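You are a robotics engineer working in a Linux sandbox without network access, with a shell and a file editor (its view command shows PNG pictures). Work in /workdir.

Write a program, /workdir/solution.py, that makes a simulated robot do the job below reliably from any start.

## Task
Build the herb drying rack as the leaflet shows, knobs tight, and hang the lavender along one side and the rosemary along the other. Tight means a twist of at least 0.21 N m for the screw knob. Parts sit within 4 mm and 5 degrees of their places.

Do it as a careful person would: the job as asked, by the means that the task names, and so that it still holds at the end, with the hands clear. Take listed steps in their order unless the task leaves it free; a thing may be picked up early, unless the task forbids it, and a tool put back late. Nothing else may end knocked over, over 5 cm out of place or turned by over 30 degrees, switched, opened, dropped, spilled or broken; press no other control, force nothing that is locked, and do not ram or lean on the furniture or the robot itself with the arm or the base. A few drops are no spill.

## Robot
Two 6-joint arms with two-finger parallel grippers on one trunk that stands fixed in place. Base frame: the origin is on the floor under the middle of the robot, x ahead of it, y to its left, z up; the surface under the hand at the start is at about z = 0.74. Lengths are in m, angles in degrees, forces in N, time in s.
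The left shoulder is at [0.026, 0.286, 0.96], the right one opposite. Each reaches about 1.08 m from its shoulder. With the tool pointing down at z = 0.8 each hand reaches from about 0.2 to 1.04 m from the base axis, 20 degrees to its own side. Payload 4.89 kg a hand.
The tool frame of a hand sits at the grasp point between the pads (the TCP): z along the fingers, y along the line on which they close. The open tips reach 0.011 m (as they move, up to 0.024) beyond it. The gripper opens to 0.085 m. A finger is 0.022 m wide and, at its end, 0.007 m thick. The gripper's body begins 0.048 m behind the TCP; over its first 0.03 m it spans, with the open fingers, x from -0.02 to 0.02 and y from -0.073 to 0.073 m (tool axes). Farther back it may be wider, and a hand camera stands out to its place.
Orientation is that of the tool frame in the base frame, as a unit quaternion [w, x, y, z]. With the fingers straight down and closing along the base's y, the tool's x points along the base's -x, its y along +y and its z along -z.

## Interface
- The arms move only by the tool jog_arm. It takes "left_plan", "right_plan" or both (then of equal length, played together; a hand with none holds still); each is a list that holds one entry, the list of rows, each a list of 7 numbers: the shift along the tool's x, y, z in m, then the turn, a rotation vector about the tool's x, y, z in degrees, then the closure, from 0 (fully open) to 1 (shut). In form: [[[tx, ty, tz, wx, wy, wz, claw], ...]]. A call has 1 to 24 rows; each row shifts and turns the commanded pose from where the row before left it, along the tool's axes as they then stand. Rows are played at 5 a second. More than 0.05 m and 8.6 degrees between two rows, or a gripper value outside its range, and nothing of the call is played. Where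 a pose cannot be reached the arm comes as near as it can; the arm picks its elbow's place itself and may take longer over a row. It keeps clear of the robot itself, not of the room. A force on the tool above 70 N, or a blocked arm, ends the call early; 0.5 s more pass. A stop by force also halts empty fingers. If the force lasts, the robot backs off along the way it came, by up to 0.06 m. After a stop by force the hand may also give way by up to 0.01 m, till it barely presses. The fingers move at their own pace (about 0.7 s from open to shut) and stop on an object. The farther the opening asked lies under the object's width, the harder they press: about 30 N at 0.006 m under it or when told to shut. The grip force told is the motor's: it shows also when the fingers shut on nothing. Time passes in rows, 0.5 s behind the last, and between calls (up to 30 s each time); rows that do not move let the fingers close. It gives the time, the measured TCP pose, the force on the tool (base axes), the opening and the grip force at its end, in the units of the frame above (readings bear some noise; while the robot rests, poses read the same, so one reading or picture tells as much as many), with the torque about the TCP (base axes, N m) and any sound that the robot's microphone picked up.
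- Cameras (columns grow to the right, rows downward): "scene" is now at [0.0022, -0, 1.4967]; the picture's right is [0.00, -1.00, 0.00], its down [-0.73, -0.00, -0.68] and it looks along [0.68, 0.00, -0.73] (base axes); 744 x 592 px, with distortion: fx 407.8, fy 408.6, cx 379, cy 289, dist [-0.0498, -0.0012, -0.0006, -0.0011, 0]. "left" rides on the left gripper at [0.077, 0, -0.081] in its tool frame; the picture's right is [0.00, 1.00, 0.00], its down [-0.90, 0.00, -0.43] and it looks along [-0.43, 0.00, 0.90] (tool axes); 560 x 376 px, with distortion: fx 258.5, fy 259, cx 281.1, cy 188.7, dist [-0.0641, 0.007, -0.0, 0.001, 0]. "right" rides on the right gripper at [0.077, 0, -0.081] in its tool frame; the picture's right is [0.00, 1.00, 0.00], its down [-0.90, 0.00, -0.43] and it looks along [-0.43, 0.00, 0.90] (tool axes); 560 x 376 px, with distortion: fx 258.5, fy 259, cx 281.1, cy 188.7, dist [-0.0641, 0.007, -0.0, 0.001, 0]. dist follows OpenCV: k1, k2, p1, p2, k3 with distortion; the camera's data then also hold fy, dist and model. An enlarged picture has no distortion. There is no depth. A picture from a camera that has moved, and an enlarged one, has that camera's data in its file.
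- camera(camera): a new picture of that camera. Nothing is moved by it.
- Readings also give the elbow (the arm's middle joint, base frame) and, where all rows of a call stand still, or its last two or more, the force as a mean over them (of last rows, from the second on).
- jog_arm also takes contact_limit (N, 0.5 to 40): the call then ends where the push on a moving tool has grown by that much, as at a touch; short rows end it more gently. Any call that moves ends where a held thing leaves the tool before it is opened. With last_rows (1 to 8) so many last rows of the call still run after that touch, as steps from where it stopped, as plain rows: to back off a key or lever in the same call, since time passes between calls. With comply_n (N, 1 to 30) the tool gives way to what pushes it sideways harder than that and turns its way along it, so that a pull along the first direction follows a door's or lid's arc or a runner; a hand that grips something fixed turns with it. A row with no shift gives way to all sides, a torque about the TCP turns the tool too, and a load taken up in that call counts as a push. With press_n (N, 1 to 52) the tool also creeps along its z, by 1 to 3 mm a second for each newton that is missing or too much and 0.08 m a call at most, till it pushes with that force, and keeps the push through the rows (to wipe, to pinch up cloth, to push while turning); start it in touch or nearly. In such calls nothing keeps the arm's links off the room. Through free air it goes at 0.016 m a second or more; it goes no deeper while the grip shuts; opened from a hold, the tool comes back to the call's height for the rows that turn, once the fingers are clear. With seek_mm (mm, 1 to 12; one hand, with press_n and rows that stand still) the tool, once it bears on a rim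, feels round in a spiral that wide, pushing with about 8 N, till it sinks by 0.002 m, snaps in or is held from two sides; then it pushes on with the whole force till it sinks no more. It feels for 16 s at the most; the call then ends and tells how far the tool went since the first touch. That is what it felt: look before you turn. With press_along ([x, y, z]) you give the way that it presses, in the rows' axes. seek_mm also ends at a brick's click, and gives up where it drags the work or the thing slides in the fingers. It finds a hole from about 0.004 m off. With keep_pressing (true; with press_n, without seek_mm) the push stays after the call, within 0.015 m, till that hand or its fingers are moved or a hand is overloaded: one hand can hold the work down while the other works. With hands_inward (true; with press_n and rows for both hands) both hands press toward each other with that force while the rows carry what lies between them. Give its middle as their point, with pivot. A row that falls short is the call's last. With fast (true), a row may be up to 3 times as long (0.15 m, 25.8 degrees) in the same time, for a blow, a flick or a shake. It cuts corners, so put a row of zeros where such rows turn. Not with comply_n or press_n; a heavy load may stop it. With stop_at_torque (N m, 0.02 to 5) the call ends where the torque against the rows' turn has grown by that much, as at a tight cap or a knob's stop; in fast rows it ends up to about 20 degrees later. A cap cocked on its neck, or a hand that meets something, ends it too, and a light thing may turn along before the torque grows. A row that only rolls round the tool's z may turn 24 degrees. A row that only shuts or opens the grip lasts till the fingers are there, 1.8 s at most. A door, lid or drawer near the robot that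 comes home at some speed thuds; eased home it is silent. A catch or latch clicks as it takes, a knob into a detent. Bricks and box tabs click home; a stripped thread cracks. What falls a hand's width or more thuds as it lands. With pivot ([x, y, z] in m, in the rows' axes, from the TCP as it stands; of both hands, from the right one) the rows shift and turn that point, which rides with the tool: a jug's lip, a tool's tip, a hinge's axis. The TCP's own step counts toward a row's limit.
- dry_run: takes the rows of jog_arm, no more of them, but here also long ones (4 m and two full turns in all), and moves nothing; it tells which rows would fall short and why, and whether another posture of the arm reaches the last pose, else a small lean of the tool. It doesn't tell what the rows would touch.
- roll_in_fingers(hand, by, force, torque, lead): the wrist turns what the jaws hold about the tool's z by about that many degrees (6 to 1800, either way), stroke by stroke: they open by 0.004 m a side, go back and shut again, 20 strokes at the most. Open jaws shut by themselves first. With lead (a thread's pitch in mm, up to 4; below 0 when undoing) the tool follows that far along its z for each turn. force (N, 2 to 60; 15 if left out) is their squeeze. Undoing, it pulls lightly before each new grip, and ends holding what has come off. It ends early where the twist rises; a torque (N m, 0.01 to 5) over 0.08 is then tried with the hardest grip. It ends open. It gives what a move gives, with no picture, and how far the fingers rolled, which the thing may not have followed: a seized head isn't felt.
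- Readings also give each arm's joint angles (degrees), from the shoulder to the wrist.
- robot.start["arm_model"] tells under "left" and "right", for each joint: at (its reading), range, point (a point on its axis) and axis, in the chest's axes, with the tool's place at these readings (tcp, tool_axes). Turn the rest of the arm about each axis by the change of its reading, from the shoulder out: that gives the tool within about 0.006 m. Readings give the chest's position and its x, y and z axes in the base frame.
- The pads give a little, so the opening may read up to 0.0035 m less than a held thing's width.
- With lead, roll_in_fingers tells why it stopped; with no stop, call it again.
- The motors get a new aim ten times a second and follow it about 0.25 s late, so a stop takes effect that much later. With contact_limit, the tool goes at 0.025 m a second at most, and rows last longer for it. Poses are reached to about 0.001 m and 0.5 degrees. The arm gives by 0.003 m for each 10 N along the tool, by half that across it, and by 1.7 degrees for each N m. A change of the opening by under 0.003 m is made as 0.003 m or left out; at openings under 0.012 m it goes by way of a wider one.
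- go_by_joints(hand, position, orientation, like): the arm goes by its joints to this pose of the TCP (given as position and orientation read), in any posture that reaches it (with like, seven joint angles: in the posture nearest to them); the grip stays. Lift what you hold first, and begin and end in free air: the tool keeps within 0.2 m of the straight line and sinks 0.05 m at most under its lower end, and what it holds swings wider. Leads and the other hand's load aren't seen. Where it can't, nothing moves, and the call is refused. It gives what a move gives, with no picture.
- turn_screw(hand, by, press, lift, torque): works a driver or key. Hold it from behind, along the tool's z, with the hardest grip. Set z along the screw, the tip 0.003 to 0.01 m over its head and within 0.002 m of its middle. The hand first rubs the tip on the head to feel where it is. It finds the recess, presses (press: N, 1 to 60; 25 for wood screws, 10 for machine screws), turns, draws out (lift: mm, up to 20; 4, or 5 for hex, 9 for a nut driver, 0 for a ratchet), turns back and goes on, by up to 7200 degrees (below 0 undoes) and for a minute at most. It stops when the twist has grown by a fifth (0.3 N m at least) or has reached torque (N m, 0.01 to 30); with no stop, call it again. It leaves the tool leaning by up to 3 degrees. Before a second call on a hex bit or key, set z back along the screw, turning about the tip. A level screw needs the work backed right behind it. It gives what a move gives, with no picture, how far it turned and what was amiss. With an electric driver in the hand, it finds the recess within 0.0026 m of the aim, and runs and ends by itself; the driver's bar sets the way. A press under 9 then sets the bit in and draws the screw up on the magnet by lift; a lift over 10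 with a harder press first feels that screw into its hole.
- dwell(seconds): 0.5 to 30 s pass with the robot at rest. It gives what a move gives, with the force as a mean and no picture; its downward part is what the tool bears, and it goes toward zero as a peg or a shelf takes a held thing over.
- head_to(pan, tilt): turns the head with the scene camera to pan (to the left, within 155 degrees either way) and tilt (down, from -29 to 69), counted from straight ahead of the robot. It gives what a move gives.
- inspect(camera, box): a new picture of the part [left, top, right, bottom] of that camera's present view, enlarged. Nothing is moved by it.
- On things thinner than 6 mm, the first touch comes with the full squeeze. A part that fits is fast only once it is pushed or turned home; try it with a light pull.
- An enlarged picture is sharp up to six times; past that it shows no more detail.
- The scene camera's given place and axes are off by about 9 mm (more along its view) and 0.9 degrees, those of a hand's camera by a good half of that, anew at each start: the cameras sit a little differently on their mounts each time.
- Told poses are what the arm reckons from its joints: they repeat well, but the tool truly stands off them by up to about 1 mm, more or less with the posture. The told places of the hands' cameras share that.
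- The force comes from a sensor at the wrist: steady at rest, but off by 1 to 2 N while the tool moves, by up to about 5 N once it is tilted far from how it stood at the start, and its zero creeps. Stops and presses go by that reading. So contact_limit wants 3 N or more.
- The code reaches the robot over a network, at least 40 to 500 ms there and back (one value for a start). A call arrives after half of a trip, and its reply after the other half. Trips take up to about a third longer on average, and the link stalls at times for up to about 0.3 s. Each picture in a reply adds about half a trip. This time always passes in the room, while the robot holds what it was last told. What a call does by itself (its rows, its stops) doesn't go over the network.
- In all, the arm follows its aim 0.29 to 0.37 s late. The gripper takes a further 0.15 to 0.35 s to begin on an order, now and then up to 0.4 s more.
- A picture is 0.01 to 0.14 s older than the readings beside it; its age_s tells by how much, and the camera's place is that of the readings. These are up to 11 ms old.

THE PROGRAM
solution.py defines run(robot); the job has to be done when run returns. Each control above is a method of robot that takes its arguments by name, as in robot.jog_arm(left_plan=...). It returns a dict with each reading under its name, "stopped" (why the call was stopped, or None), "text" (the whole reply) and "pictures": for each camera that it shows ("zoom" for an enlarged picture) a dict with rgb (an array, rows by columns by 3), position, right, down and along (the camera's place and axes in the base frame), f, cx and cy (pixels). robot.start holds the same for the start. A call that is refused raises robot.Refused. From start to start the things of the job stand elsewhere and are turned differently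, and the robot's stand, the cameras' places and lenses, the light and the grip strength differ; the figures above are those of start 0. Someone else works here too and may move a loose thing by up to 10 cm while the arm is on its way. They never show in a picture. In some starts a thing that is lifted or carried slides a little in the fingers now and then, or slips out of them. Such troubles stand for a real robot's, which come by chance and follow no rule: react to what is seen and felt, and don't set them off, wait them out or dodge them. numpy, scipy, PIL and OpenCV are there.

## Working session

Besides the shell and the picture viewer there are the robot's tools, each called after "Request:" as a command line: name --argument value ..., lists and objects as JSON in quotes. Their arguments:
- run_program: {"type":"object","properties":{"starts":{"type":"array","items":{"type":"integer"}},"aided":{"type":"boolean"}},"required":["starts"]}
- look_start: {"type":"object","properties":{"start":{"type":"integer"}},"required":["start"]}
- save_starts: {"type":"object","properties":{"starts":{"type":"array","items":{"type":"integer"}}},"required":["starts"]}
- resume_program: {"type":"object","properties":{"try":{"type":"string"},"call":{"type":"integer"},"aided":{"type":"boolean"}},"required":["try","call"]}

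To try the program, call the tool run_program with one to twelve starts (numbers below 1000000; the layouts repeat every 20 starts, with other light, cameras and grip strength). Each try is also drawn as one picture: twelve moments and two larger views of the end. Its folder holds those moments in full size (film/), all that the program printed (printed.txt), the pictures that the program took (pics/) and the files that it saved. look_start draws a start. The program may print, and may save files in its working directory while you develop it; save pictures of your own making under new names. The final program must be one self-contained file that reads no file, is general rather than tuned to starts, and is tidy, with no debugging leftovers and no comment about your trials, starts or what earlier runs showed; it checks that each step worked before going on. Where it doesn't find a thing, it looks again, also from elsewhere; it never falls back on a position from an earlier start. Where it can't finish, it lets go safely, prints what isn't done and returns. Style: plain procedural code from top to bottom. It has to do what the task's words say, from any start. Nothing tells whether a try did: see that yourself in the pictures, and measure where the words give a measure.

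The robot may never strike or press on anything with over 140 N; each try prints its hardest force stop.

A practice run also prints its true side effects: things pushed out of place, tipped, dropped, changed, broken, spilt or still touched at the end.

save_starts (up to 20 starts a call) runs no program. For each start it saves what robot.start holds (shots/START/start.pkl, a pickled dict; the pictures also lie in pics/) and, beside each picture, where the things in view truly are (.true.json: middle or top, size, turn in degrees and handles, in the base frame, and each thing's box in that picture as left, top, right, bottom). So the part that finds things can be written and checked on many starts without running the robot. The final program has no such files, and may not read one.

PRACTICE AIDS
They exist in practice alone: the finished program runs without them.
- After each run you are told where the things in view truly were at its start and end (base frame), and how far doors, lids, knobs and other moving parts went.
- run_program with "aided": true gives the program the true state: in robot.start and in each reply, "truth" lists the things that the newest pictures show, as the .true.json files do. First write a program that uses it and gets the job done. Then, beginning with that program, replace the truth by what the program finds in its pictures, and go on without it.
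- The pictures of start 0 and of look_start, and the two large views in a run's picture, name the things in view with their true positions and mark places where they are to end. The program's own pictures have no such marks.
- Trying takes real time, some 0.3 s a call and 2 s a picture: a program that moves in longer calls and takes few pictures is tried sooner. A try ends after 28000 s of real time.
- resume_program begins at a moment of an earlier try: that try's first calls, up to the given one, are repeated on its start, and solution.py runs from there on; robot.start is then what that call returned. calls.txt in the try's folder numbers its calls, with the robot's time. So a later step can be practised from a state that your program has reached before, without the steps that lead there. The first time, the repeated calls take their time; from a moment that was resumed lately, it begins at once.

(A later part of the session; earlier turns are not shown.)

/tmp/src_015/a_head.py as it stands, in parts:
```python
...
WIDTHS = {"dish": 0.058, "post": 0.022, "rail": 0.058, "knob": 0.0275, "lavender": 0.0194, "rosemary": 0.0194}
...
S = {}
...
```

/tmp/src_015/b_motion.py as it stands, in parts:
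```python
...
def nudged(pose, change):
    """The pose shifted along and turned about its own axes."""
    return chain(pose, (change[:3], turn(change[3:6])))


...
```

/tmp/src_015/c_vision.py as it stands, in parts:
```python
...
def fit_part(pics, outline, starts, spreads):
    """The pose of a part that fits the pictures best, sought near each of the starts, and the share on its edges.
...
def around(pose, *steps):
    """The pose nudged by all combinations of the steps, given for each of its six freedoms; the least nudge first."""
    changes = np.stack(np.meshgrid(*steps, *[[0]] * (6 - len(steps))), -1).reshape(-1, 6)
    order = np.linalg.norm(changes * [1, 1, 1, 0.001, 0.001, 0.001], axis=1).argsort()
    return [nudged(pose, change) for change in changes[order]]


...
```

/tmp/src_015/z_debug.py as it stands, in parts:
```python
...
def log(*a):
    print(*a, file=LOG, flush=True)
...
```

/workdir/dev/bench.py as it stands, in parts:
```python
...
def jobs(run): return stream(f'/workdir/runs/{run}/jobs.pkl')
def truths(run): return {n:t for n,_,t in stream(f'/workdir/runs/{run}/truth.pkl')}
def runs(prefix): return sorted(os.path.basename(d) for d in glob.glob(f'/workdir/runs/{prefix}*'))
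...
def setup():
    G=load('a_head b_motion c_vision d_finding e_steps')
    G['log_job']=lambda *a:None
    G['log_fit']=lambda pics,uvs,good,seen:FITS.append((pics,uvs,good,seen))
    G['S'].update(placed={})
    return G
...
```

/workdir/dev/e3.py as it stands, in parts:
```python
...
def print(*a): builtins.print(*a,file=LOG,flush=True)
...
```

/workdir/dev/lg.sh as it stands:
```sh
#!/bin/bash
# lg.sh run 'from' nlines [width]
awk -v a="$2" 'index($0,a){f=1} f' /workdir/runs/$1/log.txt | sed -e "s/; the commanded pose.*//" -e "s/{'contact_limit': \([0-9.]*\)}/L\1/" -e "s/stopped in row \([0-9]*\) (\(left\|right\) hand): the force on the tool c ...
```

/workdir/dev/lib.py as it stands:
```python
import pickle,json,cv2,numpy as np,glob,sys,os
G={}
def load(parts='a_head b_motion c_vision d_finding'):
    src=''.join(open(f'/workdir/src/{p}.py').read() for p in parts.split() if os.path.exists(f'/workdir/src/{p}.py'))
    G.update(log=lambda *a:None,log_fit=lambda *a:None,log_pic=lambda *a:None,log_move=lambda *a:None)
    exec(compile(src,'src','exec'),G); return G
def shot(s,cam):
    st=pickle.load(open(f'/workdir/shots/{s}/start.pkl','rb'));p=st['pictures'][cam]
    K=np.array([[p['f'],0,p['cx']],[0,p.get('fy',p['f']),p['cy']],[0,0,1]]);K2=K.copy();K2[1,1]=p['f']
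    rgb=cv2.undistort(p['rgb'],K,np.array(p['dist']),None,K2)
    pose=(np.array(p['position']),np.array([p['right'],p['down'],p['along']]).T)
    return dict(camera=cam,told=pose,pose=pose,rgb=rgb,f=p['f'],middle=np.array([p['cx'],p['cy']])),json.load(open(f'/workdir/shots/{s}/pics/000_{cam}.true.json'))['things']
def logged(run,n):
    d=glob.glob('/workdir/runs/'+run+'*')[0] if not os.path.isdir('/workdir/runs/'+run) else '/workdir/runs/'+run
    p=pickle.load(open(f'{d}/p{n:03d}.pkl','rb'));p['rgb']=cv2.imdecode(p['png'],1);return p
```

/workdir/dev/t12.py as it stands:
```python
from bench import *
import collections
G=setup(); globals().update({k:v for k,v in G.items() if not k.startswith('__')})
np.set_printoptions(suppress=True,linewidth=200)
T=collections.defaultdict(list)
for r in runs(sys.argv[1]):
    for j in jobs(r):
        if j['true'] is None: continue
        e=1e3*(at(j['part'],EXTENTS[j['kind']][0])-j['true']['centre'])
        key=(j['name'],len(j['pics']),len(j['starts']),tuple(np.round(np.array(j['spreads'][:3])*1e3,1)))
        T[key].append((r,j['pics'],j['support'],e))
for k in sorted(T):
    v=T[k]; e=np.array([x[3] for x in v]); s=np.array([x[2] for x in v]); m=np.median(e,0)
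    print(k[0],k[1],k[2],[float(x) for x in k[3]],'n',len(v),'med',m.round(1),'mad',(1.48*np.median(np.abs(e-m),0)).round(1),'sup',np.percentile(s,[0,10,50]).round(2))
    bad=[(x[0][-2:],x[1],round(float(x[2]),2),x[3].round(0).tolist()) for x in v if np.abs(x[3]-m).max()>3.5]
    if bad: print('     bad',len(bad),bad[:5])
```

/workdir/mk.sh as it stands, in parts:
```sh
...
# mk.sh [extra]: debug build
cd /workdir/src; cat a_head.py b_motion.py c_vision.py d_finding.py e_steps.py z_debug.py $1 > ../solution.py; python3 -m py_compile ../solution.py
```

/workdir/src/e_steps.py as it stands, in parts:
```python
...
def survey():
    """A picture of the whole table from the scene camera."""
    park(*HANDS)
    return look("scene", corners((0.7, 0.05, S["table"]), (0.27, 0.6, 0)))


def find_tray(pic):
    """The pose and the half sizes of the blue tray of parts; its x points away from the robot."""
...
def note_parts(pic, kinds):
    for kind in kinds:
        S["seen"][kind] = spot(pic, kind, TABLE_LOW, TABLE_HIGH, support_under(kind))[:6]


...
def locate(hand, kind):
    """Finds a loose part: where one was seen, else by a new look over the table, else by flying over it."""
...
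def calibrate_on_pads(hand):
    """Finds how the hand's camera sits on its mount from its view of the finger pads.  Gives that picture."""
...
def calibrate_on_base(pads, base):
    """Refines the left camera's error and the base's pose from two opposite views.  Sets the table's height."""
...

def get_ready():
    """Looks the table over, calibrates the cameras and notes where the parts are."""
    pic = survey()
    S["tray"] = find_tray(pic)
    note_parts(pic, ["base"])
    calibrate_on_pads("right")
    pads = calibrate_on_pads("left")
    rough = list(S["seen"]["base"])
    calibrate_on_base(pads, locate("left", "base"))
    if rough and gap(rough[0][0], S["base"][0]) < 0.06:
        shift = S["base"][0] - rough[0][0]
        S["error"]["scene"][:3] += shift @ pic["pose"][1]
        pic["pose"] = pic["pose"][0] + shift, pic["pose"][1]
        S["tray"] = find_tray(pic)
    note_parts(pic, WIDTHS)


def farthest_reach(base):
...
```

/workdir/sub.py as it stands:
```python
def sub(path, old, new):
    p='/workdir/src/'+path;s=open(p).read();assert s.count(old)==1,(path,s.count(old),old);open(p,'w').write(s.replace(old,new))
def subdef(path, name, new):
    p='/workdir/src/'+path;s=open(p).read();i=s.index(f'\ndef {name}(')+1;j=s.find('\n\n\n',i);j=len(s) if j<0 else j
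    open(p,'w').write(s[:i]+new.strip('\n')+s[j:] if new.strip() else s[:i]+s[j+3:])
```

```bash
cd /workdir; dev/lg.sh 015_start41 'pic 1' 42 200 | grep -v '^pic'; cd dev; python3 t12.py 015
```

```text
spot base [[0.309, 0.67, 0.082, 20.0], [0.1, 0.575, 0.05, 56.0]]
pads right 1.0 [ 4.2 -0.25 2.24 0.27 -0.1 -0.5 ]
pads left 1.0 [-4.81 3.87 7.25 0.65 0.08 0.33]
 t=15 l p=[669.9 81.5 999.5] z=[0.1 0. ] yaw=19.5 F=[0.3, -0.2, 0.0] T=[0.02 0.02 0. ] w=39.9 g=0 
spot base [[0.307, 0.623, 0.087, 20.0]]
FIT [4] base sup=0.97 m=14 at=[617.6 84.9 769.7] yaw=20.4 d=[-5.5 -0.7 -0.3] [0. 0.3 0.4] err=[-0.5 -0.1 -0.3] tilt=0
 t=19 l p=[618.1 85.6 999.2] z=[ 0.2 -0. ] yaw=20.1 F=[0.7, 0.0, -0.8] T=[0.02 0.1 0. ] w=39.9 g=0 
spot base [[0.363, 0.625, 0.087, 20.0]]
FIT [5] base sup=1.00 m=15 at=[618. 85. 768.8] yaw=20.4 d=[-7.5 0.1 -1.2] [-0. 0.3 0.4] err=[-0.1 -0.1 -1.2] tilt=0
 t=23 l p=[617.3 84.5 998.5] z=[0.1 0. ] yaw=55.0 F=[0.3, -0.2, 0.0] T=[ 0.04 0.05 -0.01] w=39.9 g=0 
 t=29 l p=[617.6 84.9 998.4] z=[-0.3 -0.1] yaw=-95.0 F=[0.2, -0.3, -0.1] T=[0.03 0.02 0. ] w=39.9 g=0 
FIT [6] base sup=1.00 m=20 at=[618.4 84.3 768.9] yaw=20.3 d=[ 0.2 -0.7 0.1] [ 0. 0.1 -0. ] err=[ 0.4 -0.7 -1.1] tilt=0
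FIT [7] base sup=0.96 m=21 at=[618.6 87.6 769.1] yaw=20.4 d=[1.5 2.2 0.3] [ 0.1 -0.2 0. ] err=[ 0.7 2.6 -0.9] tilt=0
cal [-5.04 3.18 7.49 0.26 0.2 0.31] 0.93 [619.1 85.9 769. ]
spot dish [[0.45, 0.475, 0.38, 90.0], [0.309, 0.568, 0.382, 90.0], [0.143, 0.7, 0.35, 174.0], [0.271, 0.7, -0.145, 0.0], [0.132, 0.745, 0.422, 132.0], [0.251, 0.45, -0.135, 0.0]]
spot post [[0.529, 0.715, 0.347, 0.0], [0.491, 0.713, 0.422, 0.0]]
spot rail [[0.474, 0.59, 0.495, 0.0], [0.106, 0.723, 0.492, 168.0], [0.21, 0.838, 0.402, 28.0], [0.133, 0.833, 0.502, 28.0]]
spot knob [[0.971, 0.658, 0.43, 0.0], [0.889, 0.668, 0.36, 0.0], [0.443, 0.818, 0.142, 0.0]]
spot lavender [[0.612, 0.573, -0.338, 180.0], [0.552, 0.578, -0.165, 176.0], [0.548, 0.575, -0.28, 176.0], [0.539, 0.578, -0.223, 176.0]]
spot rosemary [[0.561, 0.75, -0.348, 180.0], [0.534, 0.753, -0.29, 176.0], [0.523, 0.755, -0.233, 176.0], [0.431, 0.758, -0.175, 176.0]]
shift [0. 0. 0.] 0.7409656516071184 0.7409656516071184 [0.10761704 0.09135933 0.02526164] [0.10761704 0.09135933 0.02526164]
shift [0. 0. 0.] 0.7409656516071184 0.7409656516071184 [0.10761704 0.09135933 0.02526164] [0.10761704 0.09135933 0.02526164]
shift [0. 0. 0.] 0.7409656516071184 0.7409656516071184 [0.10761704 0.09135933 0.02526164] [0.10761704 0.09135933 0.02526164]
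STATE ready t=29.1
== dish 1 0 29.1
 t=50 l p=[475.2 340.5 841.6] z=[0.2 0. ] yaw=-90.1 F=[-0.2, -0.4, 0.3] T=[ 0.05 -0.03 0.01] w=39.9 g=0 
spot dish [[0.974, 0.508, 0.38, 90.0], [0.653, 0.6, 0.382, 90.0], [0.179, 0.403, 0.355, 168.0], [0.086, 0.578, 0.342, 174.0], [0.074, 0.47, 0.35, 96.0], [0.145, 0.413, 0.425, 162.0]]
FIT [8] dish sup=1.00 m=34 at=[508.3 382.2 760.6] yaw=-89.4 d=[-2.2 0.8 -0.4] [ 0. -0.3 0.6] err=[ 0.3 0.1 -1.4] tilt=0
 t=53 l p=[509.3 341.2 839.9] z=[0.1 0.1] yaw=-89.7 F=[-0.6, -0.2, 0.1] T=[ 0.01 -0.07 0. ] w=39.9 g=0 
spot dish [[0.971, 0.508, 0.38, 90.0], [0.868, 0.598, 0.382, 90.0], [0.233, 0.413, 0.365, 0.0], [0.153, 0.411, 0.417, 6.0], [0.072, 0.493, 0.34, 0.0], [0.07, 0.573, 0.345, 174.0]]
FIT [9] dish sup=1.00 m=35 at=[508.2 382. 761.1] yaw=-89.3 d=[-2.4 -0.1 0.2] [0.1 0.1 0.7] err=[ 0.3 0. -0.9] tilt=0
 t=56 l p=[508.6 382.6 796.3] z=[0.2 0. ] yaw=-89.2 F=[0.1, -0.1, 0.4] T=[0.02 0.02 0.01] w=67.2 g=0 
base_outline 1 1 [3.0, 3.0, 0.3] n 51 med [-0.2  0.2 -1.1] mad [0.6 0.9 0.4] sup [0.66 0.88 1.  ]
base_outline 1 3 [3.0, 3.0, 2.0] n 24 med [-0.5 -0.2 -1.1] mad [0.6 2.4 0.5] sup [0.9  0.92 0.96]
base_outline 1 3 [5.0, 5.0, 2.0] n 21 med [-0.7  0.8 -1.2] mad [0.4 1.9 0.7] sup [0.93 0.94 0.99]
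bunch_outline 1 3 [0.5, 0.4, 1.5] n 177 med [-0.1  0.4 -4.5] mad [1.1 1.  1.1] sup [0.52 0.67 0.78]
     bad 7 [('41', [61], 0.71, [-4.0, -1.0, -4.0]), ('42', [49], 0.73, [-2.0, -6.0, -4.0]), ('42', [50], 0.68, [-5.0, -5.0, -5.0]), ('47', [105], 0.88, [0.0, 1.0, -9.0]), ('47', [106], 0.88, [0.0, 0.0, -9.0])]
bunch_outline 1 3 [2.0, 3.0, 4.0] n 98 med [-3.8  0.2 -2.8] mad [0.6 0.6 0.8] sup [0.71 0.81 0.9 ]
bunch_outline 2 1 [3.0, 3.0, 3.0] n 91 med [-3.2  0.3 -2.2] mad [0.6 0.4 1. ] sup [0.52 0.66 0.73]
collar_outline 1 3 [2.0, 3.0, 0.5] n 90 med [-0.2 -3.1 -3.8] mad [1.  1.  1.1] sup [0.68 0.75 0.86]
     bad 3 [('42', [47], 0.89, [-1.0, -9.0, 2.0]), ('47', [47], 0.71, [-4.0, -3.0, -3.0]), ('52', [71], 0.93, [1.0, -7.0, -1.0])]
collar_outline 2 1 [3.0, 3.0, 1.0] n 91 med [-0.1 -3.2 -3.9] mad [0.9 1.  0.9] sup [0.5  0.75 0.82]
     bad 2 [('42', [47, 48], 0.75, [-1.0, -9.0, 2.0]), ('52', [71, 72], 0.75, [1.0, -8.0, -1.0])]
collar_outline 2 5 [2.0, 2.0, 2.0] n 90 med [ 0.1  0.2 -4.2] mad [0.7 0.7 0.9] sup [0.7  0.85 0.94]
dish_outline 1 1 [3.0, 3.0, 2.0] n 23 med [-0.  -0.6 -0.5] mad [0.5 1.1 0.9] sup [1. 1. 1.]
dish_outline 1 3 [5.0, 5.0, 2.0] n 28 med [ 0.  -0.1 -0.7] mad [0.3 0.7 0.8] sup [1. 1. 1.]
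dish_outline 1 9 [1.0, 0.4, 1.5] n 23 med [ 0.2  0.  -1. ] mad [0.6 0.9 0.8] sup [0.77 0.86 0.91]
dish_outline 2 1 [3.0, 3.0, 3.0] n 24 med [ 0.1 -0.2 -0.5] mad [0.4 0.7 0.6] sup [0.04 1.   1.  ]
     bad 1 [('49', [8, 9], 0.04, [14.0, 25.0, 0.0])]
held_post_outline 1 27 [1.0, 0.4, 1.5] n 28 med [ 0.9 -0.2 -1.3] mad [1.1 0.6 1.4] sup [0.74 0.86 0.9 ]
     bad 2 [('50', [25], 0.84, [-2.0, 0.0, -5.0]), ('50', [28], 0.86, [-3.0, 0.0, -5.0])]
knob_outline 1 3 [1.5, 1.5, 2.0] n 22 med [ 0.3  0.2 -1. ] mad [0.9 0.7 0.5] sup [0.83 0.87 0.89]
knob_outline 1 3 [5.0, 5.0, 2.0] n 27 med [ 0.3 -0.1 -0.7] mad [0.6 0.5 0.9] sup [0.84 0.87 0.94]
knob_outline 1 5 [0.5, 0.4, 1.5] n 22 med [ 0.7 -0.  -1.7] mad [0.5 0.6 0.7] sup [0.79 0.85 0.91]
knob_outline 2 1 [3.0, 3.0, 3.0] n 25 med [ 0.2  0.2 -0.7] mad [0.7 0.4 0.5] sup [0.4  0.46 0.89]
outline 1 1 [3.0, 3.0, 0.3] n 22 med [ 0.5  0.1 -0.5] mad [0.7 0.6 0.6] sup [0.89 0.91 0.97]
post_outline 1 1 [3.0, 3.0, 1.0] n 23 med [ 0.3  0.2 -0. ] mad [0.9 0.6 0.5] sup [0.24 0.8  0.86]
     bad 1 [('48', [18], 0.24, [-9.0, -203.0, 3.0])]
post_outline 1 6 [5.0, 5.0, 2.0] n 25 med [ 0.4 -0.3 -0.2] mad [0.8 0.6 1.1] sup [0.74 0.83 0.9 ]
post_outline 2 1 [3.0, 3.0, 3.0] n 23 med [ 0.7 -0.1 -0.7] mad [1.  0.5 1.1] sup [0.73 0.77 0.82]
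rail_outline 1 1 [1.5, 1.5, 0.3] n 177 med [-0.1 -0.1 -0.6] mad [0.6 0.8 0.7] sup [0.59 0.73 0.88]
rail_outline 1 3 [3.0, 3.0, 2.0] n 33 med [ 0.1 -0.2 -0.6] mad [0.7 0.6 0.6] sup [0.84 0.86 0.91]
rail_outline 1 3 [5.0, 5.0, 2.0] n 15 med [ 0.3  0.1 -0.7] mad [1.1 0.7 0.3] sup [0.5  0.94 0.98]
     bad 1 [('48', [27], 0.5, [16.0, 1.0, -1.0])]
rail_outline 1 9 [1.0, 0.4, 1.5] n 12 med [ 0.   0.1 -0.9] mad [0.7 0.4 0.5] sup [0.83 0.84 0.96]
rail_outline 2 1 [3.0, 3.0, 3.0] n 12 med [ 0.5  0.2 -0.8] mad [0.7 0.5 0.5] sup [0.19 0.9  0.96]
     bad 1 [('50', [31, 32], 0.19, [20.0, 23.0, -1.0])]
stud_outline 1 1 [0.7, 0.7, 0.1] n 22 med [ 1.3  0.3 -0.7] mad [0.8 0.8 0.8] sup [0.86 0.95 1.  ]
```

```bash
cd /workdir/dev; cat > t22.py <<'E'
# scene camera correction by fitting the base
from bench import *
np.set_printoptions(suppress=True,linewidth=200)
G=setup();S=G['S']
for r in sum([runs(p) for p in sys.argv[1:]],[]):
    if not os.path.exists(f'/workdir/runs/{r}/state_ready.pkl'): continue
    st=pickle.load(open(f'/workdir/runs/{r}/state_ready.pkl','rb'));S.update(st);S['placed']={}
    T=truths(r)
    if 1 not in T: continue
    cal=[l for l in open(f'/workdir/runs/{r}/log.txt') if l.startswith('cal ')][0]
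    p=np.array(cal.split('[')[-1].strip(']\n').split(),float)/1e3
    J=[j for j in jobs(r) if j['name']=='base_outline'][0]
    base=G['flat'](*p,G['yaw_of'](J['part'][1]))
    pic=logged(r,1);pic['pose']=pic['told']
    def resid(shift):
        q=dict(pic);q['pose']=(pic['told'][0]+shift,pic['told'][1]);e=[]
        for k,n in (('dish',2),('knob',2),('post',2)):
            things=[t for t in T[1] if k in t['name'] and 'centre' in t]
            f=G['search'](q,k,G['TABLE_LOW'],G['TABLE_HIGH'],S['table']+0.004)
            for t in things:
                d=[np.array(x[1:3])-t['centre'][:2] for x in f];e.append(min(d,key=np.linalg.norm))
        return (np.median(e,0)*1e3).round()
    steps=(0,-0.012,0.012,-0.024,0.024)
    seen,sup=G['fit_part']([pic],G['base_outline'],G['around'](base,steps,steps),[0.005,0.005,0.005,0.3,0.3,0.7])
    print(r,round(sup,2),((base[0]-seen[0])*1e3).round(),'none',resid(0),'old',resid(G['nudged'](pic['told'],S['error']['scene'])[0]-pic['told'][0]),'new',resid(base[0]-seen[0]))
E
time python3 t22.py 015
```

```text
015_start41 0.96 [-13.  11. -14.] none [24. -4.] old [-29.  -1.] new [-2. -0.]
015_start42 0.87 [  4.  -5. -11.] none [ 6. 11.] old [-2.  1.] new [2. 0.]
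015_start43 0.88 [17. -1.  1.] none [-23.  -1.] old [-6. -6.] new [-5. -1.]
015_start44 0.94 [13.  4. 10.] none [-5. -3.] old [11.  1.] new [18.  3.]
015_start46 0.87 [-3. 10. -9.] none [15. -7.] old [1. 3.] new [-0. -0.]
015_start47 0.89 [-18.  11.  -7.] none [23. -9.] old [-2.  1.] new [ 1. -1.]
015_start48 0.95 [10. -2.  4.] none [-15.   2.] old [-8. -0.] new [-2.  1.]
015_start49 0.91 [-11.  -3.  -7.] none [19.  5.] old [-1. -0.] new [ 2. -0.]
015_start50 0.93 [-4. 17. -8.] none [ 18. -11.] old [-1.  2.] new [4. 1.]
015_start51 0.93 [-6.  3. -4.] none [17.  2.] old [ 2. -1.] new [7. 2.]
015_start52 0.89 [  7. -10.  -1.] none [-7. 10.] old [-5. -1.] new [-2.  0.]
015_start53 0.89 [13. 12.  4.] none [-14. -14.] old [ 3. -2.] new [4. 1.]
real	1m51.823s
user	2m7.606s
sys	0m2.261s
```

```bash
cd /workdir/dev; sed -i 's/steps=(0,-0.012,0.012,-0.024,0.024)/steps=(0,-0.018,0.018)/; s/\[0.005,0.005,0.005,0.3,0.3,0.7\]/[0.007,0.007,0.003,0.3,0.3,0.7]/' t22.py; time python3 t22.py 015
```

```text
015_start41 0.85 [-24.   9.  -5.] none [24. -4.] old [-29.  -1.] new [-7.  2.]
015_start42 0.77 [-3. -7. -4.] none [ 6. 11.] old [-2.  1.] new [0. 1.]
015_start43 0.86 [18. -1.  0.] none [-23.  -1.] old [-6. -6.] new [-5. -1.]
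015_start44 0.93 [16.  3.  7.] none [-5. -3.] old [11.  1.] new [16.  2.]
015_start46 0.86 [-5. 10. -8.] none [15. -7.] old [1. 3.] new [1. 0.]
015_start47 0.89 [-19.  10.  -6.] none [23. -9.] old [-2.  1.] new [ 1. -1.]
015_start48 0.95 [10. -2.  4.] none [-15.   2.] old [-8. -0.] new [-2.  1.]
015_start49 0.93 [-12.  -3.  -6.] none [19.  5.] old [-1. -0.] new [ 2. -0.]
015_start50 0.94 [-6. 17. -7.] none [ 18. -11.] old [-1.  2.] new [4. 2.]
015_start51 0.94 [-6.  3. -3.] none [17.  2.] old [ 2. -1.] new [7. 2.]
015_start52 0.9 [  7. -10.  -0.] none [-7. 10.] old [-5. -1.] new [-2.  0.]
015_start53 0.89 [14. 12.  3.] none [-14. -14.] old [ 3. -2.] new [4. 1.]
real	1m41.612s
user	1m45.049s
sys	0m1.991s
```

```bash
cd /workdir; python3 - <<'E'
from sub import *
subdef('e_steps.py','get_ready','''
def get_ready():
    """Looks the table over, calibrates the cameras and notes where the parts are."""
    pic = survey()
    S["tray"] = find_tray(pic)
    note_parts(pic, ["base"])
    calibrate_on_pads("right")
    pads = calibrate_on_pads("left")
    calibrate_on_base(pads, locate("left", "base"))
    starts = around(S["base"], (0, -0.018, 0.018), (0, -0.018, 0.018))
    seen, support = fit_part([pic], base_outline, starts, [0.007, 0.007, 0.003, 0.3, 0.3, 0.7])
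    if support > 0.7:
        S["error"]["scene"][:3] += (S["base"][0] - seen[0]) @ pic["pose"][1]
        pic["pose"] = nudged(pic["told"], S["error"]["scene"])
        S["tray"] = find_tray(pic)
    note_parts(pic, WIDTHS)
''')
E
./mk.sh; for f in runs/0{0[7-9],1}*/log.txt; do grep -H -B2 "held thing left" $f | sed -e "s/; the commanded pose.*//" -e 's/  */ /g' -e 's/T=\[[^]]*\]//' -e 's/runs\///' -e 's/\/log.txt//' -e 's/F=\[[^]]*\]//' | grep -v TROUBLE | grep ' t=' | cut -c1-170; done | head -70; grep -H slipped runs/*/log.txt | head -20
```

```text
009_start38- t=66 r p=[ 696.5 -152.3 771.3] z=[-2.1 -0.1] yaw=2.4  w=30.4 g=0 
009_start38- t=67 r p=[ 696.5 -152.3 771.3] z=[-2.1 -0.1] yaw=2.4  w=30.4 g=0 
009_start38: t=69 r p=[ 696.5 -152.3 771.3] z=[-2.1 -0.1] yaw=2.4  w=10.3 g=0 ['stopped in row 1 (right hand): the held thing left the tool
010_start3- t=41 l p=[505.3 457.5 768.3] z=[0.1 0.1] yaw=-90.0  w=66.7 g=0 {'contact_limit': 4.0} 
010_start3- t=43 l p=[505.5 457.6 768.6] z=[-0.2 0.1] yaw=-90.0  w=58.1 g=42 
010_start3: t=45 l p=[505.4 458.3 990.2] z=[-0.2 0.1] yaw=-90.0  w=0.0 g=16 ['stopped in row 6 (left hand): the held thing left the tool
010_start3- t=176 l p=[617.5 570.7 765.1] z=[-0.1 0.1] yaw=0.1  w=66.7 g=0 {'contact_limit': 4.0} 
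010_start3- t=177 l p=[618. 570.8 765.2] z=[-0.1 0.1] yaw=0.1  w=58.1 g=43 
010_start3: t=179 l p=[617.8 570.2 997.6] z=[0.2 0.4] yaw=0.1  w=0.0 g=20 ['stopped in row 6 (left hand): the held thing left the tool
010_start3- t=733 l p=[ 571.2 -158.5 1041.3] z=[ 0.1 -37.7] yaw=-0.4  w=31.2 g=0 {'contact_limit': 4.0} 
010_start3- t=734 l p=[ 571.3 -158.4 1041.3] z=[ 0.1 -37.6] yaw=-0.3  w=17.5 g=8 
010_start3: t=736 r p=[ 572.3 -200.2 1018.6] z=[-0.4 40.3] yaw=90.5  w=31.2 g=0 ['heard: thud, thud', 'stopped in row 1 (left hand): the held thing left the tool
011_start41- t=131 l p=[745.8 350.2 919.2] z=[-0.5 -0.1] yaw=1.2  w=39.9 g=0 {'contact_limit': 4.0} 
011_start41- t=133 l p=[745.7 350.2 919.2] z=[-0.5 -0.1] yaw=1.2  w=21.9 g=37 
011_start41: t=134 l p=[745.6 349.8 958.5] z=[-0.5 -0.1] yaw=1.2  w=5.7 g=34 ['stopped in row 2 (left hand): the held thing left the tool
014_start46- t=148 l p=[841.3 285.9 917.4] z=[ 0. -0.1] yaw=0.3  w=39.9 g=0 {'contact_limit': 4.0} 
014_start46- t=150 l p=[841.3 285.9 917.5] z=[ 0. -0.1] yaw=0.3  w=22.0 g=37 
014_start46: t=151 l p=[841.2 286.1 957.9] z=[ 0. -0.1] yaw=0.3  w=5.7 g=34 ['stopped in row 2 (left hand): the held thing left the tool
014_start49- t=809 l p=[578.7 -2.7 990.8] z=[ 0. -0.] yaw=81.9  w=17.9 g=12 
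014_start49: t=810 l p=[581.9 20.1 990.3] z=[ 0. -0.] yaw=81.9  w=14.1 g=0 {'contact_limit': 3.0} ['stopped in row 6 (left hand): the held thing left the tool
014_start49: t=917 l p=[ 526.6 189. 1038.3] z=[ 0.1 -0.1] yaw=22.3  w=13.7 g=0 ['heard: thud', 'stopped in row 11 (left hand): the held thing left the tool
015_start48- t=143 l p=[797.3 217.9 917.9] z=[0. 0.] yaw=5.9   w=40.0 g=0 {'contact_limit': 4.0} 
015_start48- t=145 l p=[797.3 217.9 917.6] z=[ 0. -0.1] yaw=5.9   w=22.1 g=27 
015_start48: t=146 l p=[796.9 218.8 957.9] z=[ 0. -0.1] yaw=5.9   w=5.6 g=25 ['stopped in row 2 (left hand): the held thing left the tool
runs/010_start3/log.txt:TROUBLE the part slipped out of the fingers
```

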